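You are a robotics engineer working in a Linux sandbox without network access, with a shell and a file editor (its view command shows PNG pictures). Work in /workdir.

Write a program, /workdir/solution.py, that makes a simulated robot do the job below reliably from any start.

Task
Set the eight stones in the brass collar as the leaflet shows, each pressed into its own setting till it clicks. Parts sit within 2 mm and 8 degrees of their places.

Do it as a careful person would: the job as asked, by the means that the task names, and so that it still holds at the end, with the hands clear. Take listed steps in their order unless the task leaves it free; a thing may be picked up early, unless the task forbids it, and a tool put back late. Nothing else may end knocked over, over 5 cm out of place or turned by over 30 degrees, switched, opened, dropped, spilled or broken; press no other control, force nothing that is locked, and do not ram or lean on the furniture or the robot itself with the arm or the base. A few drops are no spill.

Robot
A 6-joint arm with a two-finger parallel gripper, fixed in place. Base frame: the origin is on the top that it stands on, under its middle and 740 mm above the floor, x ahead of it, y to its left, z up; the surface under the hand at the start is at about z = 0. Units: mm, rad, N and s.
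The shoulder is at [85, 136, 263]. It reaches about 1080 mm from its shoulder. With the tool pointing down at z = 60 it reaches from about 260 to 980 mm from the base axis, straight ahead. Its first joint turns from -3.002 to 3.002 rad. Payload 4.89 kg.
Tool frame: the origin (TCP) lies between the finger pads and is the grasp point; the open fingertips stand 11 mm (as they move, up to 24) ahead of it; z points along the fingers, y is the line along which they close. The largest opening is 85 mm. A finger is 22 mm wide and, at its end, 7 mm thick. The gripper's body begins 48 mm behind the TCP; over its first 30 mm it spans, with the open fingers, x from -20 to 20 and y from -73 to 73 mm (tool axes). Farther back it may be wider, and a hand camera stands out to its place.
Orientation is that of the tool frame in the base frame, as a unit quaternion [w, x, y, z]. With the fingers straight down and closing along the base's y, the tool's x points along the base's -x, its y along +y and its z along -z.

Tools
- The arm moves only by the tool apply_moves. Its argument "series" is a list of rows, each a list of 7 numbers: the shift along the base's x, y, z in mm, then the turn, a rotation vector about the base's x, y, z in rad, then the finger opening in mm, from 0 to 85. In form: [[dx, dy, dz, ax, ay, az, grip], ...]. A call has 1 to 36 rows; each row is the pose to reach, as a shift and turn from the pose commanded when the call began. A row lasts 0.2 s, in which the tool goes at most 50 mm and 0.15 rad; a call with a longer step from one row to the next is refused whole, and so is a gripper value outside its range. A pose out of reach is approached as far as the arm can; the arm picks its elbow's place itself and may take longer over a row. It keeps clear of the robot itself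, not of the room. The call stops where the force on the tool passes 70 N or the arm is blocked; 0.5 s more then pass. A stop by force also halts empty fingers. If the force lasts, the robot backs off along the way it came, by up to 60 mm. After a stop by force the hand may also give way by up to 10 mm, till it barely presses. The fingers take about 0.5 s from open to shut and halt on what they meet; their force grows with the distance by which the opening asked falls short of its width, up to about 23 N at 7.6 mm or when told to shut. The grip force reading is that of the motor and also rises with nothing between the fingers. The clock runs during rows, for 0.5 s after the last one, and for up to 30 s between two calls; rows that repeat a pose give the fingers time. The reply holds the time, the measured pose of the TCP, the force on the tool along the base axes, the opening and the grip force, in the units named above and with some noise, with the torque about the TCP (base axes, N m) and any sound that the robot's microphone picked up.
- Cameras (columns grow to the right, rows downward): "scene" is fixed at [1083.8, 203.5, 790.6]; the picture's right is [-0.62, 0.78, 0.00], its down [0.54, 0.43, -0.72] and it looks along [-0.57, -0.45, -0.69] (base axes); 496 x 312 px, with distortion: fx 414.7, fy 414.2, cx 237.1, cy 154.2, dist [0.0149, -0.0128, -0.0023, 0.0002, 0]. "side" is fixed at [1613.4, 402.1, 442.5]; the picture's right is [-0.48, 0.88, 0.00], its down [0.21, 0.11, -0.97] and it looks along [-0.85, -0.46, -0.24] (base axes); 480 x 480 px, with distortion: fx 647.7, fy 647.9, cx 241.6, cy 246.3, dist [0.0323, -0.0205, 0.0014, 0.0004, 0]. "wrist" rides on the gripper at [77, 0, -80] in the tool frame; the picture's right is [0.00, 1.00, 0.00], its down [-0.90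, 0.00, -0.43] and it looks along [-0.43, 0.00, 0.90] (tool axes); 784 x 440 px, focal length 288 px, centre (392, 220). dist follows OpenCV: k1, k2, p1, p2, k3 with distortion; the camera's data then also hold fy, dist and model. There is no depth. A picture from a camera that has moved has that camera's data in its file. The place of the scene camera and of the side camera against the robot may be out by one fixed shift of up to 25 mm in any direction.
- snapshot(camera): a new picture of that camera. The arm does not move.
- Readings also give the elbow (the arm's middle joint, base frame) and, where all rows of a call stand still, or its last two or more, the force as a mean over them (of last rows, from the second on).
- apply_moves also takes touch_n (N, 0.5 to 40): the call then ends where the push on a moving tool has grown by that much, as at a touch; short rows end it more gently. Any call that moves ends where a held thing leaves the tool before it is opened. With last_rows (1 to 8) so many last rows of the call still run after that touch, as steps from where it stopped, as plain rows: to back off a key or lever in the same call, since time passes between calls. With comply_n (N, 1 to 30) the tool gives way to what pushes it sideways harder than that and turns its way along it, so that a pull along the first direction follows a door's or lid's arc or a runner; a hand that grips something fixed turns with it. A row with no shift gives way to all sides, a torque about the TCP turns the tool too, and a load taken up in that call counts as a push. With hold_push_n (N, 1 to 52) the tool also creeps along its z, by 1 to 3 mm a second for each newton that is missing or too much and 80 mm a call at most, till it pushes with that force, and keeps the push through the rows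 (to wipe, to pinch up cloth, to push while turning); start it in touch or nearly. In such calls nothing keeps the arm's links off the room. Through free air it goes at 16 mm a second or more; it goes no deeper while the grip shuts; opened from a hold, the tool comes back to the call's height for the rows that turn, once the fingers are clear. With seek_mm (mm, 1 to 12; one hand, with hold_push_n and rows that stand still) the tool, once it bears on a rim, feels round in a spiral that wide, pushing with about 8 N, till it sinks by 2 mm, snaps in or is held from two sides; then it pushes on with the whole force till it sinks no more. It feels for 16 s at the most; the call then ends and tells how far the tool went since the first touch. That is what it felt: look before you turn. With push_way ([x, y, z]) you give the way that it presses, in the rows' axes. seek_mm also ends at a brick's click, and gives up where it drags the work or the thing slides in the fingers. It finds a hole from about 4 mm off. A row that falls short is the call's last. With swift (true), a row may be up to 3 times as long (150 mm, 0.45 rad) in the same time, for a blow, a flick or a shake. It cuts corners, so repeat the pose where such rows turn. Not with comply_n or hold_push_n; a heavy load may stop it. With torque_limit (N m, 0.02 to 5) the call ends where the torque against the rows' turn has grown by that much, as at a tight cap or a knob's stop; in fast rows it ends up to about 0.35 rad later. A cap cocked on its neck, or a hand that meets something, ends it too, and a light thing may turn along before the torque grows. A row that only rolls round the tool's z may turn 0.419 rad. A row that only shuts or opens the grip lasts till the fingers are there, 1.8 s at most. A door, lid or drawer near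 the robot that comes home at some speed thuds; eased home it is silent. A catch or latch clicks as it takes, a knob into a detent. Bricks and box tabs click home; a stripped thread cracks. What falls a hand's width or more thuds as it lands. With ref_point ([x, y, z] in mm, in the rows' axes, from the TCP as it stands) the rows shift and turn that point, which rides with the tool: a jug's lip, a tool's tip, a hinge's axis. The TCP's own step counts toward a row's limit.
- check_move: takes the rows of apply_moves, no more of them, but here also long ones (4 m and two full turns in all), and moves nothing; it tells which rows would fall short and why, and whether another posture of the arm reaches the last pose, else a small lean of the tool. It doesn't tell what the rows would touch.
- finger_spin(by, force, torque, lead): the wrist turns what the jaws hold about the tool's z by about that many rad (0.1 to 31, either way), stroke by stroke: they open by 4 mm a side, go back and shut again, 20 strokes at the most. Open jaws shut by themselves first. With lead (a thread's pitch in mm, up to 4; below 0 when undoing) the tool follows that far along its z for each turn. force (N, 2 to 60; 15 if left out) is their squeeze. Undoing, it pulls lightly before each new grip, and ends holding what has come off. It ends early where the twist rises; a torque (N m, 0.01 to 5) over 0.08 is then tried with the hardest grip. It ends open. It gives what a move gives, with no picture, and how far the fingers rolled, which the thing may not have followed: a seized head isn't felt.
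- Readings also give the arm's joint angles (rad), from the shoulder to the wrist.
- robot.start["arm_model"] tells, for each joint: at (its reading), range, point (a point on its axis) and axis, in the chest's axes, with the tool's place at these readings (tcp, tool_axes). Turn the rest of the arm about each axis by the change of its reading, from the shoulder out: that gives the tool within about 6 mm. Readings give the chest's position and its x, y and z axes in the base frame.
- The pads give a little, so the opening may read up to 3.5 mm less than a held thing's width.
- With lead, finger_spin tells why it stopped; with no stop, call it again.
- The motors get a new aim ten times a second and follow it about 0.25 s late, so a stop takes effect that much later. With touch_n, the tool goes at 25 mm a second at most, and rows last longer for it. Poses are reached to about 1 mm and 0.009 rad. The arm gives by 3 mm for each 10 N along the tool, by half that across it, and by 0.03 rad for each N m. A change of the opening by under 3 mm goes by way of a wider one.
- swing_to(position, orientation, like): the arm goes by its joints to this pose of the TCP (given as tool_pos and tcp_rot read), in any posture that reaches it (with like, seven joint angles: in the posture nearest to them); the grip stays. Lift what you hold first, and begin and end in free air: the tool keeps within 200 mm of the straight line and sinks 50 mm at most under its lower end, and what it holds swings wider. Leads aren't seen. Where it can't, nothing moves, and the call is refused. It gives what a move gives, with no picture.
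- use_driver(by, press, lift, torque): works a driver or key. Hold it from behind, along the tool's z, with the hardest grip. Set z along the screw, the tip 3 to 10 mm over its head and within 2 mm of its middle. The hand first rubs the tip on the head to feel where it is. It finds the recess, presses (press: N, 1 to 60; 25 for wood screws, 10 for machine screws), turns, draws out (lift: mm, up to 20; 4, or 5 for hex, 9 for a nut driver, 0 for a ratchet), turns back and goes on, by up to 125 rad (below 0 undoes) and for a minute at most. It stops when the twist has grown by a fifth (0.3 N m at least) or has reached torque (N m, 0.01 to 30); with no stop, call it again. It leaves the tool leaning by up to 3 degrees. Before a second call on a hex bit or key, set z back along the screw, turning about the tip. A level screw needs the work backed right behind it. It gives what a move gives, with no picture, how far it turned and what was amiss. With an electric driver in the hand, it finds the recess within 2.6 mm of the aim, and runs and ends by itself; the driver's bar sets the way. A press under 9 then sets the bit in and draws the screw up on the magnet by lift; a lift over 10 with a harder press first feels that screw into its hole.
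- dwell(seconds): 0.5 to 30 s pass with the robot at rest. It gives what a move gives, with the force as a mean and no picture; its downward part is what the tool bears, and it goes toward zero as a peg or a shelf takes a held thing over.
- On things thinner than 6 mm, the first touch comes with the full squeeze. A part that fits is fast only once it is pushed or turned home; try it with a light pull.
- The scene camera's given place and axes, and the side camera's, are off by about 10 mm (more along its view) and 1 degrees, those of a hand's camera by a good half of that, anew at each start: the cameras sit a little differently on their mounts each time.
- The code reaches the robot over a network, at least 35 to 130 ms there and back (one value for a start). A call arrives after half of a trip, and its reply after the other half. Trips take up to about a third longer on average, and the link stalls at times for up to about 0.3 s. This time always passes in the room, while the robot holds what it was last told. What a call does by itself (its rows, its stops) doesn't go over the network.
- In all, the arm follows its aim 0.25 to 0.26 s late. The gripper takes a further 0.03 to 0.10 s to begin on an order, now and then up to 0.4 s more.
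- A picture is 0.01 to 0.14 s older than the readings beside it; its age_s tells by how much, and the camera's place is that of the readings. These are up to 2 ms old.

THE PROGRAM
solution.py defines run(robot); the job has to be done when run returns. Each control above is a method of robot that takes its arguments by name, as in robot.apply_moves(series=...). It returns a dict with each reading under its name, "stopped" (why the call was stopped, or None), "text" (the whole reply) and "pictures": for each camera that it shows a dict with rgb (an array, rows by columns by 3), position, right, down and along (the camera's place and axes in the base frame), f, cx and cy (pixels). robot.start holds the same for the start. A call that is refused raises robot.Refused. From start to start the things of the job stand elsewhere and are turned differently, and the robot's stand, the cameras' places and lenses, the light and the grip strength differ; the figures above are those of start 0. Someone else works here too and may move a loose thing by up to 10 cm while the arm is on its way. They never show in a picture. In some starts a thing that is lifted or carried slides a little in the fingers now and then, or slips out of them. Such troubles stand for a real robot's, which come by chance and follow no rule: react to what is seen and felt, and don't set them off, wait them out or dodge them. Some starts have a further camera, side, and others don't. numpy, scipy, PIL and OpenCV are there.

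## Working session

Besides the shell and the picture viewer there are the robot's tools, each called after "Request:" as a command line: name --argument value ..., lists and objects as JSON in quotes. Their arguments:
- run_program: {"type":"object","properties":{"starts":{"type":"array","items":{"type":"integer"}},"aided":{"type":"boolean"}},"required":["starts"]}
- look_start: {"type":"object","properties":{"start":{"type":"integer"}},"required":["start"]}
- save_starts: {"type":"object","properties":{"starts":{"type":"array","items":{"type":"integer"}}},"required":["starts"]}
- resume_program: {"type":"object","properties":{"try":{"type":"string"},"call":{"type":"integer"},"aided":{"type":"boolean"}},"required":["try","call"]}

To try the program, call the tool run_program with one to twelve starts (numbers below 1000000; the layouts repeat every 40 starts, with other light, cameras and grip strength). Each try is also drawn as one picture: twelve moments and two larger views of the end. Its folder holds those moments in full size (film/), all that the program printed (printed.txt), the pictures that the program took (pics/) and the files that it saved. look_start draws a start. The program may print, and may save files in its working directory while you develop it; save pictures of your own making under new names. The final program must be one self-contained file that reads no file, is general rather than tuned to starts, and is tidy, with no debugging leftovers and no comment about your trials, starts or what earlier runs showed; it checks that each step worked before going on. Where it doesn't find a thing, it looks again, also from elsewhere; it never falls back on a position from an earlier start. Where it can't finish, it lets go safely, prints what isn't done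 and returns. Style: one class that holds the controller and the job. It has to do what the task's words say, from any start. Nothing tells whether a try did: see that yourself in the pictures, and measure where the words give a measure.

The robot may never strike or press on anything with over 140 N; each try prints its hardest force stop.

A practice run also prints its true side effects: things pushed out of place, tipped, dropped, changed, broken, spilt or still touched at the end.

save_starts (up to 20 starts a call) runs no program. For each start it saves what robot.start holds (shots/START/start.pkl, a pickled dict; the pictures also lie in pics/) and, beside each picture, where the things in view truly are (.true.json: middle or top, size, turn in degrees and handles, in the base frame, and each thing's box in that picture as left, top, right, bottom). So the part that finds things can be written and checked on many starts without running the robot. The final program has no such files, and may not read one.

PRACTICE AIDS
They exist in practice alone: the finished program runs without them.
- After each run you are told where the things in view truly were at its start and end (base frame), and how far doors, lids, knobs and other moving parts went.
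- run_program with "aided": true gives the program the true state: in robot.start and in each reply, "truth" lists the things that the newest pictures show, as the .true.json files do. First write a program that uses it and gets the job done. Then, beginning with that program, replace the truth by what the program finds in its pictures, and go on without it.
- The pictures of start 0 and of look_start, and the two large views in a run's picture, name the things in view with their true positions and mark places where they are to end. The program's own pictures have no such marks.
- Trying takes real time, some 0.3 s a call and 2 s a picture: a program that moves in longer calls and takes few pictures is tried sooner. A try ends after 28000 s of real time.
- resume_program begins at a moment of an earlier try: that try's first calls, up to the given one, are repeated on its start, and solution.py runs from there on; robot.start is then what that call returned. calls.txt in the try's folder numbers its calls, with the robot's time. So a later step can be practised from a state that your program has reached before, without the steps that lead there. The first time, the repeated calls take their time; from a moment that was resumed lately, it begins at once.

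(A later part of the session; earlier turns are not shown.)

```bash
cd /workdir; wc -l src/*; cat src/c_job.py
```

```text
    308 src/a_model.py
    321 src/b_vision.py
      1 src/boards.pkl
      4 src/build.sh
    751 src/c_job.py
     91 src/d_debug.py
   5550 src/o.png
     12 src/t_b.py
     16 src/t_off.py
   7054 total
# ---------------------------------------------------------------------------------- the job

GRIP_HEIGHT = 4.0     # fingertips over a held stone's underside: they just clear the bezel when it is home
CARRY_Z = 38.0        # lowest point of the hand and its load on the way
ARM_Z = 45.0          # lowest point of the arm behind the hand
MARGIN = 8.0          # kept between the arm and the furniture
PUSH = 28.0           # by which a stone is pushed out of a tight place
MAP_SPAN, MAP_STEP = 60, 0.5
LEANS = (0, 0.15, -0.15, 0.3, -0.3, 0.45, -0.45, 0.6, -0.6, 0.72, -0.72, 0.84, 0.95)
TRIES = 15            # for each stone

# Where along the collar to look, from how far, after how many quarter turns, with what lean and how far upward.
CALIBRATION_VIEWS = [(200, 385, 0, 0.3, 0.1), (-170, 385, 0, 0.3, 0.1), (-80, 180, 0, 0, 0.15), (80, 180, 0, 0, 0.15),
                     (0, 200, 0, 0.5, 0.15), (0, 200, 0, 0, -0.3), (0, 150, 1, 0, 0.15), (80, 180, 2, 0, 0.15),
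                     (-80, 180, 2, 0, 0.15)]


class CollarSetter:
    """Drives the arm and does the job. A step that fails raises RuntimeError and is tried again."""

    def __init__(self, robot):
        self.robot = robot
        self.bias = np.zeros(3)     # from the tool's readings to the places given with the pictures
        self.mount = np.eye(4)      # error of the hand camera's given pose
        self.clicks = 0             # stones heard to snap in, less those heard to pop out
        self.board = self.collar = self.leaflet = self.held = None
        self.leaflet_half = LEAFLET_HALF
        self.spots = []             # where loose stones were seen
        self.bad_grasps, self.nudged = [], False
        self.tries = {kind: TRIES * len(stone.places) for kind, stone in STONES.items()}
        self.settings = [SimpleNamespace(kind=kind, place=place, done=False, pressed=False)
                         for kind, stone in STONES.items() for place in stone.places]
        self.read(robot.start)
        self.aim, self.grip = self.tool.copy(), min(self.opening, 85.0)

    # ------------------------------------------------------------------------------ moving

    def listen(self, reply):
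        heard = str(reply.get("heard", ""))
        self.clicks += heard.count("snap") - heard.count("pop")
        return reply

    def read(self, reply):
        self.listen(reply)
        w, x, y, z = reply["tcp_rot"]
        self.tool = frame(reply["tool_pos"] + self.bias, Rotation.from_quat([x, y, z, w]).as_rotvec())
        self.opening = reply["opening"]
        self.force = np.array(reply.get("mean force", reply["force"]))

    def rows(self, poses):
        rows, last = [], np.zeros(3)
        for pose in poses:
            turn = turn_between(self.aim, pose)
            last = min(turn, turn - 2 * np.pi * unit(turn), key=lambda other: norm(other - last))
            rows.append([float(v) for v in (*(pose[:3, 3] - self.aim[:3, 3]), *last, self.grip)])
        return rows

    def follow(self, poses, **options):
        """Goes through the poses. Returns whether a touch that was asked for ended the move."""
        for first in range(0, len(poses), 21):
            part = poses[first:first + 21]
            reply = self.robot.apply_moves(series=self.rows(part), **options)
            self.read(reply)
            stop = reply["stopped"] or ""
            if "as much as was asked" in stop:
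                way = unit(part[-1][:3, 3] - self.aim[:3, 3])
                self.aim = frame(way * (way @ (self.tool - self.aim)[:3, 3])) @ self.aim
                return True
            if stop or "out of reach" in reply["text"]:
                self.aim = self.tool.copy()
                raise RuntimeError(stop.split(";")[0] or "the arm fell short of its aim")
            self.aim = part[-1]
        return False

    def move(self, goal, pace=40.0, **options):
        return self.follow(path_between(self.aim, goal, pace=pace), **options)

        self.grip = float(min(opening, 85))
        self.follow([self.aim] * 3)

    def steer(self, goal, drop=0.0, gain=0.6):
        """One small step: down by drop, and sideways by a part of what the readings lack to the goal."""
        error = (goal - self.tool)[:2, 3]
        self.follow([frame((*(error * gain * (norm(error) > 0.3)), -drop)) @ self.aim])

    def settle(self, goal, within, tries=4):
        """Corrects the aim until the tool reads as being at the goal."""
        for _ in range(tries):
            error = (goal - self.tool)[:3, 3]
            if (np.abs(error) < within).all():
                return
            self.follow([frame(0.7 * error) @ self.aim])

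    def clearance(self, tool):
        """Least distance from the arm and the hand to what stands about; far below zero out of reach."""
        arm = posture(tool)
        if arm is None:
            return -1e3
        spheres = np.vstack([np.c_[apply(tool, HAND_SPHERES[:, :3]), HAND_SPHERES[:, 3]], arm[1]])
        centres = spheres[:, :3]
        distances = [centres[:, 2] - np.r_[[10] * len(HAND_SPHERES), [ARM_Z] * len(arm[1])],
                     box_distance(centres, *STAND_PLATE), box_distance(centres, *STAND_FOOT),
                     norm(centres[:, :2] - MAST, axis=1) - MAST_RADIUS]
        if self.board is not None:
            points = apply(inv(self.board), centres)
            x, y, z = apply(inv(self.leaflet), centres).T
            distances += [box_distance(points, (-BOARD_HALF[0], -BOARD_HALF[1], 0), (*BOARD_HALF, WALL_Z)),
                          np.maximum(points[:, 1] - PEGBOARD_Y, z - PEGBOARD_Z),
                          np.maximum(points[:, 1] - PACKS_Y, z - PACKS_Z),
                          np.max([np.abs(x) - self.leaflet_half, z - LEAFLET_HEIGHT,
                                  y * np.cos(LEAFLET_LEAN) + z * np.sin(LEAFLET_LEAN)], 0)]
        return (np.min(distances, 0) - spheres[:, 3]).min()

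    def lowest(self, tool):
        points = finger_hulls(self.grip)[0] * (1, 0, 1)
        if self.held:
            points = np.vstack([points, apply(self.held.pose, STONES[self.held.kind].solid)])
        return apply(tool, points)[:, 2].min()

    def route(self, goal, then=None):
        """The legs up, across and down to the goal that are clear and in reach, or None."""
        if min(self.clearance(pose) for pose in (goal, goal if then is None else then)) < MARGIN:
            return None
        pace = 30.0 if self.held else 45.0
        need = min(MARGIN, self.clearance(self.aim) - 1)
        asked = 0
        for rise, arc in product((1, 15, 60, 140, 280), (False, True)):
            start, end = (raised(pose, max(0, CARRY_Z + rise - self.lowest(pose))) for pose in (self.aim, goal))
            across = path_between(start, end, arc, pace)
            legs = [leg for leg, needed in ((path_between(self.aim, start, pace=pace), start[2, 3] > self.aim[2, 3]),
                                            (across, True), (path_between(end, goal, pace=pace), end[2, 3] > goal[2, 3]))
                    if needed]
            poses = sum(legs, [])
            if min(map(self.lowest, across)) < CARRY_Z or any(self.clearance(pose) < need for pose in poses):
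                continue
            if np.abs(np.diff([posture(pose)[0] for pose in poses + [goal]], axis=0)).max() > 1:
                continue
            rows = self.rows(poses + ([] if then is None else [then]))
            if "fall short" not in self.robot.check_move(series=rows[::-1][::len(rows) // 36 + 1][::-1])["text"]:
                return legs
            asked += 1
            if asked == 3:
                break
        return None

    def travel(self, goal, then=None, grip=None):
        """Goes to the goal if there is a way there and on to the pose then; tells whether there is."""
        legs = self.route(goal, then)
        for leg in legs or []:
            if grip is not None and self.lowest(self.aim) >= CARRY_Z:
                self.grip = grip
            self.follow(leg)
        if legs and grip is not None and abs(self.opening - grip) > 1.5:
            self.set_grip(grip)
        return legs is not None

    # ------------------------------------------------------------------------------ looking

    def picture(self, camera):
        return self.listen(self.robot.snapshot(camera=camera))["pictures"][camera]

    def look(self):
        self.follow([self.aim])
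        view = make_view(self.picture("wrist"), self.mount, self.opening)
        self.bias = self.bias + (view.tool - self.tool)[:3, 3]
        self.aim = self.tool = view.tool
        return view

    def look_at(self, point, distance, yaw=None, lean=0.0, above=0.3):
        """Takes a picture with the point so far off and by an angle above the middle, or None."""
        yaw = yaw_of(self.aim @ TOOL_DOWN) if yaw is None else yaw
        options = product(np.arange(-5, 7) * np.pi / 6, (0, 0.25, -0.25, 0.5, -0.5), (1, 1.25))
        for turn, more, farther in sorted(options, key=lambda o: abs(o[0]) + 5 * abs(o[1]) + 6 * o[2]):
            tool = tool_pose((0, 0, 0), yaw + turn, lean + more)
            camera = tool @ CAMERA @ self.mount
            eye = point - camera[:3, :3] @ (0, -np.sin(above), np.cos(above)) * distance * farther
            tool[:3, 3] = eye - camera[:3, 3]
            if (self.lowest(tool) > CARRY_Z and box_distance(np.linspace(point, eye, 20), *STAND_PLATE).min() > 10
                    and self.travel(tool, grip=85.0)):
                return self.look()
        return None

    def fixed_views(self):
        return [make_view(self.picture(name)) for name in ("scene", "side") if name in self.robot.start["pictures"]]

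    def assume_board(self, board):
        """Until the leaflet is measured, all the room behind the board counts as taken."""
        self.board, self.collar = board, raised(board, SEAT_Z)
        self.leaflet, self.leaflet_half = board @ frame((0, -115, 0)), 380.0

    def find_board(self):
        """Finds the board roughly, from other places if need be, and returns a view of it from above."""
        yaws = np.radians(np.arange(0, 360, 6))
        views = [make_view(picture) for picture in self.robot.start["pictures"].values()]
        for bearing in (0.0, -0.7, 0.7, -1.4, 1.4, None):
            guesses = sorted((match_board(view, (0, 0), 800, yaws, 5) for view in views), key=lambda g: -g[0])
            for score, guess in guesses:
                if score < 0.42:
                    break
                self.assume_board(guess)
                view = self.look_at(apply(guess, (0, 40, SEAT_Z)), 330, yaw_of(guess) - np.pi / 2, 0.2, 0.25)
                score, board = match_board(view, guess[:2, 3], 100, yaws, 3) if view else (0, None)
                if score > 0.45:
                    self.assume_board(board)
                    return view
            self.board = None
            if bearing is not None:
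                self.move(raised(self.aim, max(0, PEGBOARD_Z + 50 - self.aim[2, 3])))
                self.travel(tool_pose(apply(spun(bearing), (480, 0, PEGBOARD_Z + 50)), bearing, 0.3), grip=85.0)
                views = [self.look()] + self.fixed_views()
        raise RuntimeError("the collar's board is not in sight")

    def calibrate(self, first):
        """Fits the hand camera's mount and the collar's pose to views from several sides, and returns these."""
        views, found, x, guess = [], [], np.zeros(10), self.collar

        def collar(x):
            return guess @ level(*x[6:])

        def residual(x):
            return np.concatenate([misfit(view, apply(collar(x), points), edges, normals, view.given @ frame(x[:3], x[3:6]))
                                   for view, (points, edges, normals) in zip(views, found)])

        sigma = np.r_[[8] * 3, [0.012] * 3, 30, 30, 0.3, 0.2]
        for step in [None] + CALIBRATION_VIEWS:
            view = first
            if step:
                aside, distance, quarters, lean, above = step
                view = self.look_at(apply(self.collar, (aside, 40, 0)), distance,
                                    yaw_of(self.collar) + (quarters - 1) * np.pi / 2, lean, above)
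            if view is None:
                continue
            score, board = match_board(view, self.collar[:2, 3], 30, yaw_of(self.collar) + np.arange(-4, 5) * 0.025, 2)
            if score < 0.35:
                continue
            seen = self.fit_collar(view, raised(board, SEAT_Z), (5, 5, 15, 0.05), (8, 5, 3))
            views.append(view)
            found.append(collar_edges(view, seen, 2, view.hand))
            x = robust_fit(residual, x, sigma, 10)
            self.mount, self.collar = frame(x[:3], x[3:6]), collar(x)
        for view in views:
            view.camera = view.given @ self.mount
        found[:] = [collar_edges(view, self.collar, 2, view.hand) for view in views]
        if len(views) < 6:
            raise RuntimeError("the collar was seen from too few sides")
        x = robust_fit(residual, x, sigma)
        if np.median(np.abs(residual(x))) > 0.5:
            raise RuntimeError("the views of the collar disagree")
        self.mount, self.collar = frame(x[:3], x[3:6]), collar(x)
        self.assume_board(raised(self.collar, -SEAT_Z))
        return views

    def seat(self, setting):
        return self.collar @ frame((*setting.place, 0))

    def set_solids(self):
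        return [apply(self.seat(setting), STONES[setting.kind].solid) for setting in self.settings if setting.done]

    def fit_collar(self, view, collar, sigma, reaches, solids=()):
        hidden = view.hand | cover(view, [*self.set_solids(), *solids], 3)
        x = np.zeros(4)
        for reach in reaches:
            points, edges, normals = collar_edges(view, collar @ level(*x), reach, hidden)
            x = robust_fit(lambda x: misfit(view, apply(collar @ level(*x), points), edges, normals), x, sigma)
        return collar @ level(*x)

    def track_collar(self, view, solids=()):
        """The collar lies loose on its board and shifts a little when it is touched."""
        self.collar = self.fit_collar(view, self.collar, (1.5, 1.5, 0.01, 0.015), (5, 3, 2), solids)

    def patches(self, view, kind):
        """Loose stones of a kind that a view seems to show."""
        hidden = view.hand | cover(view, [apply(self.leaflet, leaflet_card(self.leaflet_half)), *self.set_solids()], 3)
        found = []
        for place, trust in colour_patches(view, kind, hidden):
            x, y, _ = apply(inv(self.board), place)
            near = view.tool is None or norm(place - view.camera[:3, 3]) < 700
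            if abs(x) < 650 and PACKS_Y < y < 450 and near:
                found.append(SimpleNamespace(kind=kind, place=place, trust=trust))
        return found

    def note(self, kind, place, trust=1.0):
< truncated lines 295-477 >
...grip in model.grips:
            girdle = stone.pose @ grip.pose
            if abs(girdle[2, 1]) > 0.25:
                continue
            plumb = np.arctan2(-girdle[2, 0], -girdle[2, 2])
            back = frame((0, 0, np.clip(girdle[2, 3] - bottom - GRIP_HEIGHT, 0.5, 5) - tip_ahead(grip.width)))
            ways = []
            if grip.square and tilt_of(stone.pose) < 0.02:
                ways = self.placings(stone.kind, inv(grip.pose @ back), grip.width, settings)
            for lean in LEANS:
                tool = girdle @ frame(turn=(0, plumb + lean, 0)) @ back
                if self.clearance(tool) < MARGIN - 8:
                    continue
                grasp = self.fit_fingers(ground, tool, grip.width, np.clip(25 * lean, -8.5, 8.5))
                grasp.grip, grasp.ready = grip, bool(ways) and lean == 0
                askew = (plumb + lean + 2) % (2 * np.pi) - 2
                grasp.cost += ((ways[0][0] if grasp.ready else 12) + 2 * (not grip.square) + 10 * grip.skew
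                               + 6 * abs(lean) + 15 * max(askew - 0.85, -0.6 - askew, 0) + 20 * abs(girdle[2, 1])
                               + 0.8 * grip.depth * (abs(plumb) > 2.5) + 0.5 * norm(turn_between(self.aim, tool)))
                if self.clearance(grasp.tool) >= MARGIN:
                    options.append(grasp)
        return options

    def pushes(self, stone):
        """Ways to push a stone toward free floor, as (cost, the tool's pose behind it, direction)."""
        solid, floor = apply(stone.pose, STONES[stone.kind].solid), underside(stone.kind, stone.pose)
        middle, options = np.r_[solid[:, :2].mean(0), floor], []
        ground = self.ground(middle, stone)
        free = cv2.distanceTransform((ground.maps[0.5] < floor + 1.5).astype(np.uint8), cv2.DIST_L2, 5) * MAP_STEP
        for bearing, quarters, lean, height in product(np.arange(24) * np.pi / 12, range(4), LEANS, (3.5, 7.5)):
            way = apply(spun(bearing), (1, 0, 0))
            if norm(middle) < 380 and way @ unit(middle) < 0:
                continue
            tool = tool_pose((0, 0, 0), bearing + quarters * np.pi / 2, lean)
            fingers = apply(tool, finger_points(0, 0))
            tips = fingers[fingers[:, 2] < fingers[:, 2].min() + STONE_HEIGHT - height]
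            behind = ((solid - middle) @ way).min() - ((tips - tips.mean(0)) @ way).max() - 2.5
            tool[:3, 3] = middle + behind * way - (*tips.mean(0)[:2], tips[:, 2].min() - height)
            if (self.room(ground, fingers + tool[:3, 3])
                    and min(self.clearance(tool), self.clearance(frame(PUSH * way) @ tool)) >= MARGIN):
                ahead = look_up(free, MAP_STEP, np.outer((0.2, 0.6, 1), PUSH * way)).clip(0, 35).sum()
                homeward = way @ unit(self.board[:3, 3] - middle)
                options.append((height + 10 * abs(lean) + 3 * (quarters % 2 == 0) - ahead - 8 * homeward, tool, way))
        return options

    # ------------------------------------------------------------------------------ handling

    def approach(self, stone):
        """Brings the open fingers over a stone and measures it from there. Returns the grasp, if there is one."""
        def below(grasp):
            return gap_between(grasp.tool, self.aim) < 9 and norm(turn_between(self.aim, grasp.tool)) < 0.15

        for loyalty in (0, 5, 15, 100):
            for grasp in sorted(self.grasps(stone), key=lambda grasp: grasp.cost - loyalty * below(grasp))[:40]:
                if loyalty and below(grasp):
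                    return grasp
                if self.travel(raised(grasp.tool, 24), grasp.tool, grasp.opening + 6):
                    break
            else:
                break
            stone.views.append(self.look())
            stone.pose, quality = refit_stone(stone.kind, stone.views, stone.pose, stone.floors)
            if quality < 0.2:
                self.note_stones(stone.views[-1], [stone.kind])
                raise RuntimeError(f"the {stone.kind} stone is no longer where it was")
        return None

    def squeeze(self, width, narrowest):
        """Grips gently first, since fingers that slip would wedge themselves up over a stone. Tells if they hold."""
        height = self.tool[2, 3]

        def holding():
            return narrowest - 2 < self.opening < width + 3 and self.tool[2, 3] < height + 1.2

        self.set_grip(width - 3.5)
        while holding() and self.opening < self.grip + 2.5:
            self.set_grip(self.grip - 3.5)
        if holding():
            self.set_grip(self.opening - 9)
        return holding()

    def pick(self, stone, grasp):
        self.bad_grasps.append(grasp.tool)
        self.grip = grasp.opening
        over = raised(grasp.tool, 13)
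        self.move(over)
        self.settle(over, (0.6, 0.6, 1.5))
        self.move(raised(self.aim, grasp.tool[2, 3] - self.tool[2, 3] + 0.5), pace=4, touch_n=4)
        if self.tool[2, 3] > grasp.tool[2, 3] + 2.5:
            raise RuntimeError(f"the fingers met something beside the {stone.kind} stone")
        self.settle(grasp.tool, (1.2, 1.2, 0.45))
        if not self.squeeze(grasp.grip.width, min(grip.width for grip in STONES[stone.kind].grips)):
            raise RuntimeError(f"the grip on the {stone.kind} stone failed")
        pose = inv(grasp.tool) @ stone.pose
        pose[[0, 2], 3] = (inv(self.tool) @ stone.pose)[[0, 2], 3]
        self.held = SimpleNamespace(kind=stone.kind, pose=pose, width=grasp.grip.width)
        self.forget(stone.kind, stone.pose[:3, 3], 20)
        self.move(raised(self.aim, 12), pace=6)
        self.bad_grasps = []

    def nudge(self, stone):
        """Pushes a stone that cannot be gripped into the open, with the shut fingertips."""
        for _, tool, way in sorted(self.pushes(stone), key=lambda push: push[0])[:40]:
            if self.travel(raised(tool, 18), tool, 0.0):
                break
        else:
            raise RuntimeError(f"the {stone.kind} stone is out of reach")
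        self.settle(raised(tool, 18), (0.8, 0.8, 1.5))
        self.move(raised(self.aim, tool[2, 3] - self.tool[2, 3]), pace=4, touch_n=4)
        self.move(frame(PUSH * way) @ self.aim, pace=4, touch_n=4)
        self.note(stone.kind, stone.pose[:3, 3] + 0.8 * PUSH * way)
        self.move(frame((0, 0, 18) - 3 * way) @ self.aim, pace=6)

    def let_go(self, opening):
        """Opens the fingers and lifts them off the stone."""
        held, self.held = self.held, None
        self.note(held.kind, apply(self.tool @ held.pose, (0, 0, STONE_HEIGHT / 2)))
        self.set_grip(opening)
        self.move(raised(self.aim, 16), pace=6)

    def put_aside(self):
        """Lays the held stone on the neck form to be gripped afresh: upright if the arm can, else on its side."""
        held = self.held
        places = [apply(self.board, (x, -45, NECK_Z)) for x in (0, 32, -32)]
        place = max(places, key=lambda p: min([norm((spot.place - p)[:2]) for spot in self.spots] + [45]))
        askew = (np.arctan2(held.pose[0, 2], -held.pose[2, 2]) + 2) % (2 * np.pi) - 2
        rests = askew - np.array([0, 1.48, -1.48, np.pi])
        leans = sorted([*LEANS, *rests.clip(min(LEANS), max(LEANS))],
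                       key=lambda lean: (np.abs(lean - rests) + (0, 0.3, 0.3, 0.5)).min())
        yaw = yaw_of(self.aim @ TOOL_DOWN)
        for lean, turn in product(leans, sorted(np.arange(-11, 13) * np.pi / 12, key=abs)):
            tool = tool_pose((0, 0, 0), yaw + turn, lean)
            middle = apply(tool @ held.pose, (0, 0, STONE_HEIGHT / 2))
            tool[:3, 3] = place - (*middle[:2], self.lowest(tool))
            if self.travel(raised(tool, 10), tool):
                self.move(raised(self.aim, -16), pace=3, touch_n=3)
                return self.let_go(max(self.opening, held.width) + 10)
        raise RuntimeError("there is no way to the neck form")

    def check_hold(self, view):
        """Measures the held stone again; tells whether it still sits in the fingers as it was gripped."""
        held, sigma = self.held, (2, 1, 0.01, 1e-3, 1e-3, 0.05)
        pose, quality = fit_stone(held.kind, [view], view.tool @ held.pose, sigma, (6, 3, 2), view.tool)
        pose = inv(view.tool) @ pose
        moved = norm((pose - held.pose)[:3, 3])
        held.pose = pose
        return quality > 0.35 and moved < 1.5

    def insert(self):
        """Lowers the held stone into a setting and lets go. Returns the setting, or None if it still holds it."""
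        held = self.held
        for _, setting, turn, opening in self.placings(held.kind, held.pose, held.width, self.free_settings(held.kind)):
            home = self.seat(setting) @ turn @ inv(held.pose)
            if self.travel(raised(home, 9), home):
                break
        else:
            return None
        for _ in range(2):
            view = self.look()
            if not self.check_hold(view):
                return None
            self.track_collar(view, [apply(view.tool @ held.pose, STONES[held.kind].solid)])
            home = self.seat(setting) @ turn @ inv(held.pose)
            self.move(raised(home, 6.5))
            self.settle(raised(home, 6.5), (0.5, 0.5, 1.5), 2)
            clicks = self.clicks
            while self.clicks <= clicks and self.force[2] < 4.5 and self.aim[2, 3] > home[2, 3] - 4:
                self.steer(home, 1.0, 0.5 * (self.tool[2, 3] > home[2, 3] + 2))
            setting.done = self.clicks > clicks
            if setting.done or self.tool[2, 3] < home[2, 3] + 2.2:
                self.let_go(opening)
                return setting
            self.move(raised(self.aim, home[2, 3] + 9 - self.aim[2, 3]), pace=4)
        return None

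    def press(self, setting):
        """Presses on a stone with the shut fingers. It is set if it clicks, or has clicked and is still down."""
        top = apply(self.seat(setting), (0, 0, STONE_HEIGHT + tip_ahead(0)))
        yaw = yaw_of(self.aim @ TOOL_DOWN)
        for tool in (tool_pose(top, yaw + turn) for turn in (0, 0.8, -0.8, 1.6, -1.6, np.pi)):
            if self.travel(raised(tool, 12), tool, 0.0):
                break
        else:
            raise RuntimeError(f"there is no way to press on the {setting.kind} stone")
        clicks = self.clicks
        self.move(raised(tool, 3), pace=4, touch_n=4)
        while self.clicks <= clicks and self.force[2] < 9 and self.aim[2, 3] > tool[2, 3] - 6:
            self.steer(tool, 1.0, 0.5 * (self.force[2] < 1.5))
        setting.done = self.clicks > clicks or (setting.done and abs(self.tool[2, 3] - tool[2, 3]) < 1.2)
        setting.pressed = not setting.done
        self.move(raised(self.aim, 14), pace=5)
        if not setting.done:
            self.note(setting.kind, self.seat(setting)[:3, 3])

    def count_set(self):
        return sum(setting.done for setting in self.settings)

    def press_popped(self, last):
        """Presses the set stones, from the last one outward, until each pop has been made good by a click."""
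        for setting in sorted(self.settings, key=lambda setting: norm(np.subtract(setting.place, last.place))):
            if setting.done and self.clicks < self.count_set():
                self.press(setting)
        self.clicks = self.count_set()

    def set_stone(self, kind):
        """One try at bringing a stone of this kind a step nearer to being set."""
        stone = self.locate(kind)
        setting = next((setting for setting in self.settings if setting.kind == kind and not setting.done
                        and gap_between(stone.pose, self.seat(setting)) < 2.5 and tilt_of(stone.pose) < 0.35), None)
        if setting is None or setting.pressed:
            grasp = self.approach(stone)
            stuck = grasp is None or grasp.cramped or len(self.bad_grasps) % 3 == 2
            self.nudged = grasp is None or (stuck and setting is None and not self.nudged)
            if self.nudged:
                return self.nudge(stone)
            self.pick(stone, grasp)
            setting = self.insert() if grasp.ready else None
            if setting is None:
                return self.put_aside()
        else:
            setting.done = self.clicks > self.count_set()
        if not setting.done:
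            self.press(setting)
        if not setting.done:
            raise RuntimeError(f"the {kind} stone did not click")
        self.forget(kind, self.seat(setting)[:3, 3], 20)
        self.press_popped(setting)

    def check_collar(self):
        """Looks over the collar, and presses any stone that may not be in place."""
        view = self.look_at(apply(self.collar, (0, 30, 0)), 260, above=0.2)
        for setting in self.settings:
            core = apply(self.seat(setting), STONES[setting.kind].solid * (0.8, 0.8, 0.3) + (0, 0, 8))
            shown = view and (sample(colour_cue(view, setting.kind), project(view, core)[None]) > 0).mean() > 0.4
            if setting.done and not shown:
                self.press(setting)
        self.press_popped(self.settings[-1])

    def recover(self):
        """After a step has failed: no stone in the fingers, and the fingers off whatever they touch."""
        if self.held and self.opening < 8:
            self.note(self.held.kind, self.tool[:3, 3] * (1, 1, 0))
            self.held = None
        if not self.held and self.grip < self.opening - 5:
            self.set_grip(self.opening + 5)
        self.move(raised(self.aim, max(0, CARRY_Z + 2 - self.lowest(self.aim))), pace=10)
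        if self.held:
            self.put_aside()

    def attempt(self, step, *arguments):
        """Runs a step; if it fails, says so and gets the hand free. Tells whether it worked."""
        try:
            step(*arguments)
            return True
        except (RuntimeError, self.robot.Refused) as trouble:
            print(f"Trouble: {trouble}")
        for _ in range(3):
            try:
                self.recover()
                break
            except (RuntimeError, self.robot.Refused) as trouble:
                print(f"Trouble while getting the hand free: {trouble}")
        return False

    def prepare(self):
        views = self.calibrate(self.find_board())
        self.find_leaflet_and_stones([view for view in views if view.camera[2, 3] > 280])

    def withdraw(self):
        self.move(raised(self.aim, max(0, 130 - self.aim[2, 3])))

    def missing(self):
        return [setting.kind for setting in self.settings if not setting.done]

    def run(self):
        if any(self.attempt(self.prepare) for _ in range(3)):
            while kind := next((kind for kind in self.missing() if self.tries[kind] > 0), None):
                self.tries[kind] -= 1
                if self.attempt(self.set_stone, kind) and not self.missing():
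                    self.attempt(self.check_collar)
        self.attempt(self.withdraw)
        print(f"Not set: {', '.join(self.missing())}" if self.missing() else "All eight stones are set.")


def run(robot):
    CollarSetter(robot).run()
```

```bash
cd /workdir; cat src/a_model.py; cat src/build.sh; cat src/d_debug.py
```

```text
"""Sets the eight stones in the brass collar, in the order of the leaflet.

Lengths are in mm, angles in rad and forces in N. A pose is a 4 x 4 matrix. The board's frame has
its origin on the table under the board's middle, with y toward the pendant.
"""
from itertools import product
from types import SimpleNamespace

import cv2
import numpy as np
from numpy.linalg import inv, norm
from scipy import ndimage
from scipy.spatial.transform import Rotation


# ---------------------------------------------------------------------------------- geometry

def frame(position=(0, 0, 0), turn=(0, 0, 0)):
    pose = np.eye(4)
    pose[:3, :3] = cv2.Rodrigues(np.array(turn, float))[0]
    pose[:3, 3] = position
    return pose


def level(x, y, z, yaw):
    return frame((x, y, z), (0, 0, yaw))


def spun(yaw):
    return level(0, 0, 0, yaw)


def raised(pose, by):
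    return frame((0, 0, by)) @ pose


def apply(pose, points):
    points = np.asarray(points, float)
    return points @ pose[:3, :points.shape[-1]].T + pose[:3, 3]


def turn_between(start, end):
    return Rotation.from_matrix(end[:3, :3] @ start[:3, :3].T).as_rotvec()


def gap_between(one, other):
    """Distance of two poses, seen from above."""
    return norm(one[:2, 3] - other[:2, 3])


def yaw_of(pose):
    return np.arctan2(pose[1, 0], pose[0, 0])


def tilt_of(pose):
    return np.arccos(np.clip(pose[2, 2], -1, 1))


def unit(vectors):
    return vectors / np.maximum(norm(vectors, axis=-1, keepdims=True), 1e-9)


def ellipse(a, b, taper=0.0):
    t = np.arange(48) * np.pi / 24
    return np.c_[a * np.cos(t) * (1 - taper * np.sin(t)), b * np.sin(t)]


def grid(span, step):
    """Points of a square raster about the origin; rows run along y."""
    line = np.arange(-span, span + step / 2, step)
    return np.dstack(np.meshgrid(line, line))


def look_up(raster, step, points):
    """Values of a square raster about the origin; its border holds for all beyond it."""
    last = len(raster) - 1
    index = np.rint(points[..., :2] / step + last / 2).astype(int).clip(0, last)
    return raster[index[..., 1], index[..., 0]]


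def disc(radius):
    return (norm(grid(int(radius), 1), axis=2) <= radius + 0.2).astype(np.uint8)


def box_distance(points, low, high):
    return norm(np.maximum(np.maximum(np.subtract(low, points), points - high), 0), axis=-1)


def robust_fit(residual, x, sigma, rounds=5):
    """Fits x to pixel residuals that hold outliers, with a normal prior about zero."""
    sigma = np.asarray(sigma, float)
    steps = np.diag(np.minimum(sigma, 1) * 1e-3)
    for _ in range(rounds):
        r = residual(x)
        if not len(r):
            break
        slopes = np.stack([(residual(x + h) - r) / h.sum() for h in steps], 1)
        scale = max(0.3, 1.5 * np.median(np.abs(r)))
        weighted = slopes.T / (4 * (scale ** 2 + r ** 2))
        x = x - np.linalg.solve(weighted @ slopes + np.diag(sigma ** -2), weighted @ r + x / sigma ** 2)
    return x


TOOL_DOWN = frame(turn=(0, np.pi, 0))


# ---------------------------------------------------------------------------------- the things

FELT_Z, SEAT_Z, NECK_Z, BEZEL_Z, WALL_Z = 14.0, 16.4, 19.2, 20.2, 21.8
TRAY_Z, TRAY_RIM_Z = 4.0, 9.3
STONE_HEIGHT, GIRDLE_Z = 13.1, 4.8
NECK_CENTRE, NECK_RADIUS = (0, -42.65), 62.7
BOARD_HALF = (104.8, 124.0)
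LEAFLET_HALF, LEAFLET_HEIGHT, LEAFLET_LEAN = 210.0, 265.0, 0.47
PEGBOARD_Y, PEGBOARD_Z, PACKS_Y, PACKS_Z = -405.0, 440.0, -295.0, 95.0

# Rings of a stone as (scale of its outline, height).
DOME = [(1, 0.6), (1, 9.0)] + [(np.cos(t), 9 + 4.3 * np.sin(t)) for t in np.radians([20, 40, 55, 70, 82])]
CROWN = [(1, 0.6), (1, 8.6), (0.6, 13.0)]
TURNED_OVER = frame((0, 0, 2 * GIRDLE_Z), (0, np.pi, 0))


def girdle_grip(outline, yaw, symmetry, flats):
    """Where upright fingers, turned by yaw, close on a stone; square grips are those that line it up."""
    x, y, _ = apply(spun(-yaw), outline).T
    near, far, width = x[y < y.min() + 0.05].mean(), x[y > y.max() - 0.05].mean(), np.ptp(y)
    return SimpleNamespace(pose=level(0, 0, GIRDLE_Z, yaw) @ frame(((near + far) / 2, y.min() + width / 2, 0)) @ TOOL_DOWN,
                           width=width, depth=np.ptp(x), skew=abs(far - near) / width,
                           square=abs(np.sin((yaw + np.pi / 2 - flats) * max(symmetry, 2) / 2)) < 0.01)


def stone_model(outline, rings, places, symmetry, flats):
    """A stone's own axes are the collar's when it is set; flats is a direction across its flat sides."""
    solid = np.vstack([np.c_[outline * scale, np.full(len(outline), z)] for scale, z in rings])
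    yaws, middle = np.arange(12) * np.pi / 6, frame((0, 0, -STONE_HEIGHT / 2))
    rolls = np.arange(4 if symmetry == 1 else 2 if symmetry < 12 else 1) * np.pi / max(symmetry, 2)
    return SimpleNamespace(outline=outline, solid=solid, places=places, symmetry=symmetry,
                           upright=[spun(yaw) @ middle for yaw in yaws[:max(12 // symmetry, 1)]],
                           tumbled=[spun(yaw) @ frame(turn=(0, over * np.pi / 4, 0)) @ spun(roll - flats) @ middle
                                    for yaw, over, roll in product(yaws, (1, 2, 3), rolls)],
                           grips=[girdle_grip(outline, k * np.pi / 12, symmetry, flats) for k in range(24)])


# In the order of the leaflet's steps.
STONES = {
    "turquoise": stone_model(ellipse(14.8, 19.83), DOME, [(0, 46.4)], 2, 0),
    "amber": stone_model(ellipse(10.42, 13.8, 0.31), DOME, [(0, 89.35)], 1, 0),
    "coral": stone_model(ellipse(13.63, 13.63)[::8], CROWN, [(37.24, 33.84), (-37.24, 33.84)], 6, np.pi / 2),
    "lapis": stone_model(np.vstack([apply(spun(k * np.pi / 2), [(12.58, -1.24), (12.58, 1.24)])[:, :2]
                                    for k in range(4)]), CROWN, [(64.0, 10.25), (-64.0, 10.25)], 4, np.pi / 4),
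    "jade": stone_model(ellipse(8.82, 8.82), DOME, [(75.3, -18.8), (-75.3, -18.8)], 24, 0),
}


def underside(kind, pose):
    """Height of a stone's lowest point."""
    return min(apply(pose, STONES[kind].solid)[:, 2].min(), pose[2, 3])


# The outer edge of the collar's right half, from the pendant's tip on.
COLLAR_EDGE = np.array([
    (0, 108.8), (2.2, 108.5), (5.0, 107.3), (7.4, 105.6), (8.5, 104.5), (12.8, 98.5), (13.6, 97.2), (15.5, 91.5),
    (16.2, 88.6), (16.3, 84.1), (14.7, 78.3), (12.1, 74.7), (9.8, 72.7), (9.2, 71.3), (9.4, 69.7), (10.2, 68.4),
    (13.6, 65.5), (17.1, 60.6), (17.8, 59.3), (20.1, 52.2), (20.5, 49.1), (21.3, 47.8), (22.8, 47.2), (24.4, 47.4),
    (27.7, 50.4), (29.1, 51.0), (44.1, 51.1), (46.9, 50.3), (49.0, 48.3), (54.2, 40.9), (56.2, 35.3), (56.3, 33.8),
    (55.7, 29.3), (56.6, 28.0), (58.1, 27.3), (64.0, 28.5), (67.0, 28.1), (68.3, 27.5), (75.6, 22.2), (81.7, 13.7),
    (82.5, 10.8), (82.0, 7.9), (80.7, 5.3), (76.4, -0.8), (76.2, -2.5), (77.1, -3.9), (82.7, -6.3), (86.1, -9.2),
    (88.5, -13.0), (89.6, -17.3), (89.7, -20.3), (87.9, -25.9), (86.1, -28.3), (82.5, -31.1)])


def collar_outline():
    """Points along the outer and inner edges of the collar's plate, and their outward normals."""
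    length = np.r_[0, np.cumsum(norm(np.diff(COLLAR_EDGE, axis=0), axis=1))]
    marks = np.arange(0.75, length[-1], 1.5)
    before, outer, after = (np.stack([np.interp(marks + d, length, c) for c in COLLAR_EDGE.T], 1)
                            for d in (-0.5, 0, 0.5))
    arc = np.arange(0.012, 1.3, 0.024)
    radial = np.c_[np.sin(arc), np.cos(arc)]
    points = np.vstack([outer, NECK_CENTRE + NECK_RADIUS * radial])
    normals = np.vstack([unit(after - before)[:, ::-1] * (-1, 1), -radial])
    return np.vstack([points, points * (-1, 1)]), np.vstack([normals, normals * (-1, 1)])


def board_raster():
    """The board from above: height, and the brightness and yellowness by which it is recognised."""
    x, y = np.moveaxis(grid(170, BOARD_STEP), 2, 0)
    x = np.abs(x)
    neck = np.hypot(x, y - NECK_CENTRE[1])

    def inside(polygon, grow=0.0):
        corners = np.rint((polygon + 170) / BOARD_STEP).astype(np.int32)
        mask = cv2.fillPoly(np.zeros(x.shape, np.uint8), [corners], 1)
        return cv2.dilate(mask | mask[:, ::-1], disc(grow / BOARD_STEP)) > 0

    raster = np.zeros(x.shape + (3,), np.float32)
    raster[:] = 0, 1, 0.9
    raster[(x < 127) & (np.abs(y + 1.5) < 12.5)] = 3.5, 0.8, 0.4
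    raster[np.hypot(x - 118, y + 2) < 6] = 7.5, 0.8, 0.4
    raster[(x < BOARD_HALF[0]) & (np.abs(y) < BOARD_HALF[1])] = WALL_Z, 0.1, 0.4
    raster[(x < BOARD_HALF[0] - 9.7) & (np.abs(y) < BOARD_HALF[1] - 10)] = FELT_Z, 0.1, 0.15
    raster[inside(np.vstack([COLLAR_EDGE, (70, -35), (0, -35)]))] = SEAT_Z, 0.9, 1.5
    raster[((neck < 69) & (y < -33)) | (np.hypot(x - 19.2, y - 88) < 3.2)] = NECK_Z, 0.6, 0.8
    raster[neck < NECK_RADIUS] = NECK_Z, 0.45, 0.3
    for stone in STONES.values():
        raster[inside(stone.outline + stone.places[0], 3)] = BEZEL_Z, 0.9, 1.5
    return raster


BOARD_STEP = 0.5
BOARD = board_raster()
OUTLINE, OUTLINE_NORMALS = collar_outline()


# ---------------------------------------------------------------------------------- the robot

SHOULDER = np.array([60.0, 0, 263])
UPPER_ARM, FOREARM, ARM_OFFSET, WRIST_LINK, TOOL_LENGTH = 425.0, 392.0, 134.0, 100.0, 242.0
JOINT_LOW = np.array([-2.9, -1.6, 0.15, -1.1, 0.4, -2.97])
JOINT_HIGH = np.array([2.9, 1.9, 2.77, 4.7, 2.74, 2.97])
STAND_PLATE, STAND_FOOT = ((-220, -210, 70), (160, 210, 102)), ((-220, -130, 0), (115, 130, 70))
MAST, MAST_RADIUS = (-100, -170), 33.0
CAMERA = frame((77, 0, -80), (0, -np.radians(25.5), 0)) @ spun(np.pi / 2)
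HAND_SPHERES = np.array([(0, 45, -25, 17), (0, -45, -25, 17), (0, 53, -62, 22), (0, -53, -62, 22), (0, 0, -62, 24),
                         (0, 0, -105, 42), (0, 0, -150, 45), (0, 0, -195, 42), (0, 0, -250, 50), (80, 0, -90, 30)])


def tool_pose(position, yaw, lean=0.0):
    """Fingers down, then leaned about the line along which they close."""
    return level(*position, yaw) @ TOOL_DOWN @ frame(turn=(0, lean, 0))


def posture(tool):
    """Joint angles and spheres (x, y, z, radius) round the arm, or None if it cannot take the pose."""
    wrist = tool[:3, 3] - TOOL_LENGTH * tool[:3, 2] - SHOULDER
    reach = np.hypot(*wrist[:2])
    if reach <= ARM_OFFSET:
        return None
    pan = np.arctan2(wrist[1], wrist[0]) - np.arcsin(ARM_OFFSET / reach)
    ahead, left = np.array([np.cos(pan), np.sin(pan), 0]), np.array([-np.sin(pan), np.cos(pan), 0])
    link = unit(np.cross(tool[:3, 2], left))
    end = wrist - WRIST_LINK * link - ARM_OFFSET * left
    cosine = (end @ end - UPPER_ARM ** 2 - FOREARM ** 2) / (2 * UPPER_ARM * FOREARM)
    if abs(cosine) >= 1:
        return None
    bend = np.arccos(cosine)
    lift = np.arctan2(end @ ahead, end[2]) - np.arctan2(FOREARM * np.sin(bend), UPPER_ARM + FOREARM * cosine)
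    joints = np.array([pan, lift, bend, lift + bend + np.arctan2(link[2], link @ ahead),
                       np.arccos(tool[:3, 2] @ left), np.arctan2(left @ tool[:3, 0], left @ tool[:3, 1])])
    if (joints < JOINT_LOW).any() or (joints > JOINT_HIGH).any():
        return None
    elbow = UPPER_ARM * (np.sin(lift) * ahead + (0, 0, np.cos(lift)))
    centres = np.vstack([end + ARM_OFFSET * left - 55 * link, end + np.outer((-15, 60, 150), left),
                         np.linspace(end, elbow, 7)[1:], np.linspace(elbow, elbow / 2, 3) + ARM_OFFSET * left])
    return joints, np.c_[centres + SHOULDER, [48] * 9 + [65] * 4]


def tip_ahead(opening):
    """How far the fingertips stand ahead of the TCP."""
    return np.sqrt(57.5 ** 2 - (opening / 2 - 5.5) ** 2) - 33


def finger_hulls(opening):
    """Corners of the convex parts of the hand that its camera sees, in the tool frame."""
    tip, half = tip_ahead(opening), opening / 2
    parts = ([(11, half, half + 7, tip), (11, half, half + 7, tip - 38)],
             [(8, half + 6, half + 10, tip - 9), (14, half, half + 14, tip - 38)],
             [(14, half - 1, half + 34, tip - 39), (20, min(half, 8), 78, -62), (38, 0, 70, -85)])
    return [np.array([(x, side * y, z) for wide, inner, outer, z in part for x in (wide, -wide) for y in (inner, outer)])
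            for side in (1, -1) for part in parts]


def finger_points(shut, opening):
    """Points on the underside of the room that the fingers sweep between two openings."""
    tip, outer = tip_ahead(shut), opening / 2 + 7
    across = np.linspace(shut / 2 + 1, outer, 7)
    points = [(x, y, tip) for x in np.linspace(-11, 11, 12) for y in across]
    points += [(x, y, tip - up) for x in (-11, 11) for y in across[::2] for up in (3, 6, 10, 15, 22, 30)]
    points += [(x, outer + 2 + up / 8, tip - up) for x in np.linspace(-9, 9, 7) for up in (8, 14, 22)]
    return np.vstack([points, np.multiply(points, (1, -1, 1))])


def path_between(start, end, arc=False, pace=40.0):
    """Poses from start to end, straight or round the base; the wrist turns the way its joint allows."""
    def split(pose):
        axis = np.cross((0, 0, -1), pose[:3, 2])
        tilt = unit(axis) * np.arctan2(norm(axis), -pose[2, 2])
        x, y, z = pose[:3, 3] - SHOULDER
        place = (np.hypot(x, y), np.arctan2(y, x), z) if arc else (x, y, z)
        return np.r_[place, tilt, yaw_of(frame(turn=-tilt) @ pose @ TOOL_DOWN)]

    def join(values):
        a, b, z = values[:3]
        place = (a * np.cos(b), a * np.sin(b), z) if arc else (a, b, z)
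        return frame(SHOULDER + place, values[3:6]) @ spun(values[6]) @ TOOL_DOWN

    first, last = split(start), split(end)
    arms = posture(start), posture(end)
    wanted = 0.0
    if all(arms):
        change = arms[1][0] - arms[0][0]
        wanted = change[0] - change[5]
    last[6] += 2 * np.pi * np.round((wanted - last[6] + first[6]) / (2 * np.pi))
    probes = np.array([join(values)[:3, 3] for values in np.linspace(first, last, 9)])
    length = 8 * norm(np.diff(probes, axis=0), axis=1).max()
    count = int(max(length / pace, (norm(last[3:6] - first[3:6]) + abs(last[6] - first[6])) / 0.135)) + 1
    return [join(values) for values in np.linspace(first, last, count + 1)[1:]]


#!/bin/sh
cd /workdir/src
if [ "$1" = final ]; then cat a_model.py b_vision.py c_job.py > ../solution.py; else cat a_model.py b_vision.py c_job.py d_debug.py $1 > ../solution.py; fi
python -m py_compile ../solution.py && rm -rf ../__pycache__


# ---- development only
import time, pickle, functools, traceback
np.set_printoptions(suppress=True, linewidth=220, precision=2)
LOG = []
def P(T): return f"[{T[0,3]:.1f} {T[1,3]:.1f} {T[2,3]:.1f} yaw {np.degrees(yaw_of(T)):.1f} tilt {np.degrees(tilt_of(T)):.1f}]"
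_fit, _refit, _measure, _way, FITS, TRUTH = fit_stone, refit_stone, stone_poses, likeliest_pose, [], [None]
def true_of(kind, pose):
    c = apply(pose, (0, 0, 6.5)); ts = [t for t in TRUTH[0] or [] if kind in t['name']]
    if not ts: return ''
    t = min(ts, key=lambda t: norm(np.array(t['centre']) - c))
    return f"| err {(c - t['centre']).round(1)} tilt {t['tilt']}" + (' WRONG' if abs(t['tilt'] - np.degrees(tilt_of(pose))) > 25 else '')
def fit_stone(kind, views, pose, sigma, *a, **k):
    r = _fit(kind, views, pose, sigma, *a, **k); FITS.append(r); return r
def refit_stone(kind, views, pose, floors):
    n = len(FITS); r = _refit(kind, views, pose, floors); LOG[-1]['fit'] = (kind, r[0])
    print(f"      refit {kind} n={len(views)} {P(r[0])} q {FITS[-1][1]:.2f} (free z {underside(kind, FITS[n][0]):.1f} tilt {np.degrees(tilt_of(FITS[n][0])):.0f} q {FITS[n][1]:.2f}) {true_of(kind, r[0])}"); return r
def stone_poses(kind, views, place):
    FITS.clear(); t0 = time.process_time(); r = _measure(kind, views, place)
    print(f"      MEASURE {kind}", *[f"tilt {np.degrees(tilt_of(p)):.0f} q {[q for f, q in FITS if f is p][0]:.2f}" for p in r], f"{time.process_time()-t0:.1f}s"); return r
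def likeliest_pose(kind, views, poses, floors):
    FITS.clear(); r = _way(kind, views, poses, floors); k = len(views) + 2; LOG[-1]['way'] = (kind, poses, floors)
    print("      WAY", floors, *[f"[tilt {np.degrees(tilt_of(f[0][0])):.0f} z {underside(kind, f[0][0]):.1f} q {np.array([q for _, q in f[1:-1]])}]" for f in (FITS[i:i+k] for i in range(0, len(FITS), k))]); return r
class Dbg(CollarSetter):
    t = 0; n = 0; truth = None
    def listen(self, reply):
        self.t = reply.get('t', self.t); self.truth = TRUTH[0] = reply.get('truth', self.truth)
        if reply.get('heard') or reply.get('stopped'): print(f"   t={self.t} heard {reply.get('heard')} stop {(reply.get('stopped') or '')[:60]} z {reply['tool_pos'][2]} F {reply['force']} op {reply['opening']}")
        return super().listen(reply)
    def look(self):
        v = super().look(); self.n += 1
        LOG.append(dict(t=self.t, rgb=cv2.imencode('.png', v.rgb.astype(np.uint8))[1], given=v.given, lens=v.lens, opening=self.opening, mount=self.mount, collar=self.collar, board=self.board, leaflet=self.leaflet, caller=traceback.extract_stack()[-2].name + '/' + traceback.extract_stack()[-3].name,
                        held=self.held and (self.held.kind, self.held.pose.copy()), done=[s.done for s in self.settings], truth=self.truth, bias=self.bias))
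        print(f"    look #{self.n-1} t={self.t} {LOG[-1]['caller']} tool {self.tool[:3,3]}")
        return v
    def steer(self, goal, *a):
        super().steer(goal, *a); print(f"        steer off {(self.tool-goal)[:3,3]} aim {(self.aim-goal)[:3,3]} F {self.force}")
    def calibrate(self, v):
        r = super().calibrate(v); print(len(r), 'mount', self.mount[:3,3], turn_between(np.eye(4), self.mount)*1000, 'collar', P(self.collar)); return r
    def find_leaflet_and_stones(self, v):
        super().find_leaflet_and_stones(v); print('leaflet', P(self.leaflet), self.leaflet_half, P(inv(self.board)@self.leaflet), [(s.kind, s.place[:2].round().tolist(), round(float(s.trust),2)) for s in self.spots])
    def track_collar(self, v, *a):
        old = self.collar; super().track_collar(v, *a); print(f"      collar {P(self.collar)} moved", [ (apply(self.collar,p)-apply(old,p))[:2].round(1).tolist() for p in ((0,70),(70,-5),(-70,-5))])
    def grasps(self, stone):
        t0 = time.process_time(); r = super().grasps(stone)
        if r: g = min(r, key=lambda g: g.cost); print(f"      grasps {len(r)} best cost {g.cost:.1f} ready {g.ready} open {g.opening-g.grip.width:.1f} lean {np.degrees(np.pi-tilt_of(g.tool)):.0f} {time.process_time()-t0:.1f}s")
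        return r
    def ground(self, centre, stone=None):
        g = super().ground(centre, stone)
        if stone: LOG[-1]['ground'] = (g.centre, g.maps[0.5].astype(np.float16), stone.kind, stone.pose)
        return g
    def pick(self, stone, g):
        print(f"   t={self.t} PICK cost {g.cost:.1f} ready {g.ready} cramped {g.cramped} lean {np.degrees(np.pi-tilt_of(g.tool)):.0f} tilt {np.degrees(tilt_of(stone.pose)):.0f}")
        try: super().pick(stone, g)
        except RuntimeError: print(f"      pick failed: op {self.opening} width {g.grip.width:.1f} off {(self.tool-g.tool)[:3,3]}"); raise
        print(f"   t={self.t} held {self.held.pose[:3,3]} op {self.opening} width {self.held.width:.1f}")
    def set_grip(self, o):
        super().set_grip(o); print(f"        grip {o:.1f} -> {self.opening} z {self.tool[2,3]:.1f} F {self.force}")
    def check_hold(self, v):
        old = self.held.pose; r = super().check_hold(v); print(f"      HOLD {self.held.kind} {r} moved {(self.held.pose-old)[:3,3]} turn {np.degrees(turn_between(old, self.held.pose)[2]):.1f} q {FITS[-1][1]:.2f}"); return r
    def press(self, s):
        super().press(s); print(f"   t={self.t} PRESS {s.kind} -> {s.done}")
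    def nudge(self, s):
        print(f"   t={self.t} NUDGE"); super().nudge(s)
    def put_aside(self):
        print(f"   t={self.t} ASIDE"); super().put_aside(); print(f"      aside lean {np.degrees(np.pi-tilt_of(self.tool)):.0f}")
    def set_stone(self, kind):
        print(f"== t={self.t} {kind} clicks {self.clicks}"); super().set_stone(kind)
class Quiet:
    """keeps the tool's reply short: the details go to a file"""
    def __init__(self): self.f = open('detail.txt', 'w')
    def __call__(self, *a):
        text = ' '.join(str(x) for x in a); self.f.write(text + chr(10)); self.f.flush()
        if text.startswith(('END', 'All eight', 'Not set')): _print(text[:110])
_print, CLASS = print, [Dbg]
def run(robot):
    global print
    print = Quiet()
    cm = robot.check_move
    def check_move(**k):
        r = cm(**k)
        if 'fall short' in r['text']: print('        CHECK', r['text'][:230].replace(chr(10), ' '))
        return r
    try: robot.check_move = check_move
    except Exception as e: print('no hook', e)
    d = CLASS[0](robot)
    try: d.run()
    finally:
        print('END t', d.t, 'clicks', d.clicks, 'looks', d.n)
        for k in range(0, len(LOG), 60): pickle.dump(LOG[k:k+60], open(f'log{k//60:02}.pkl', 'wb'))
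```

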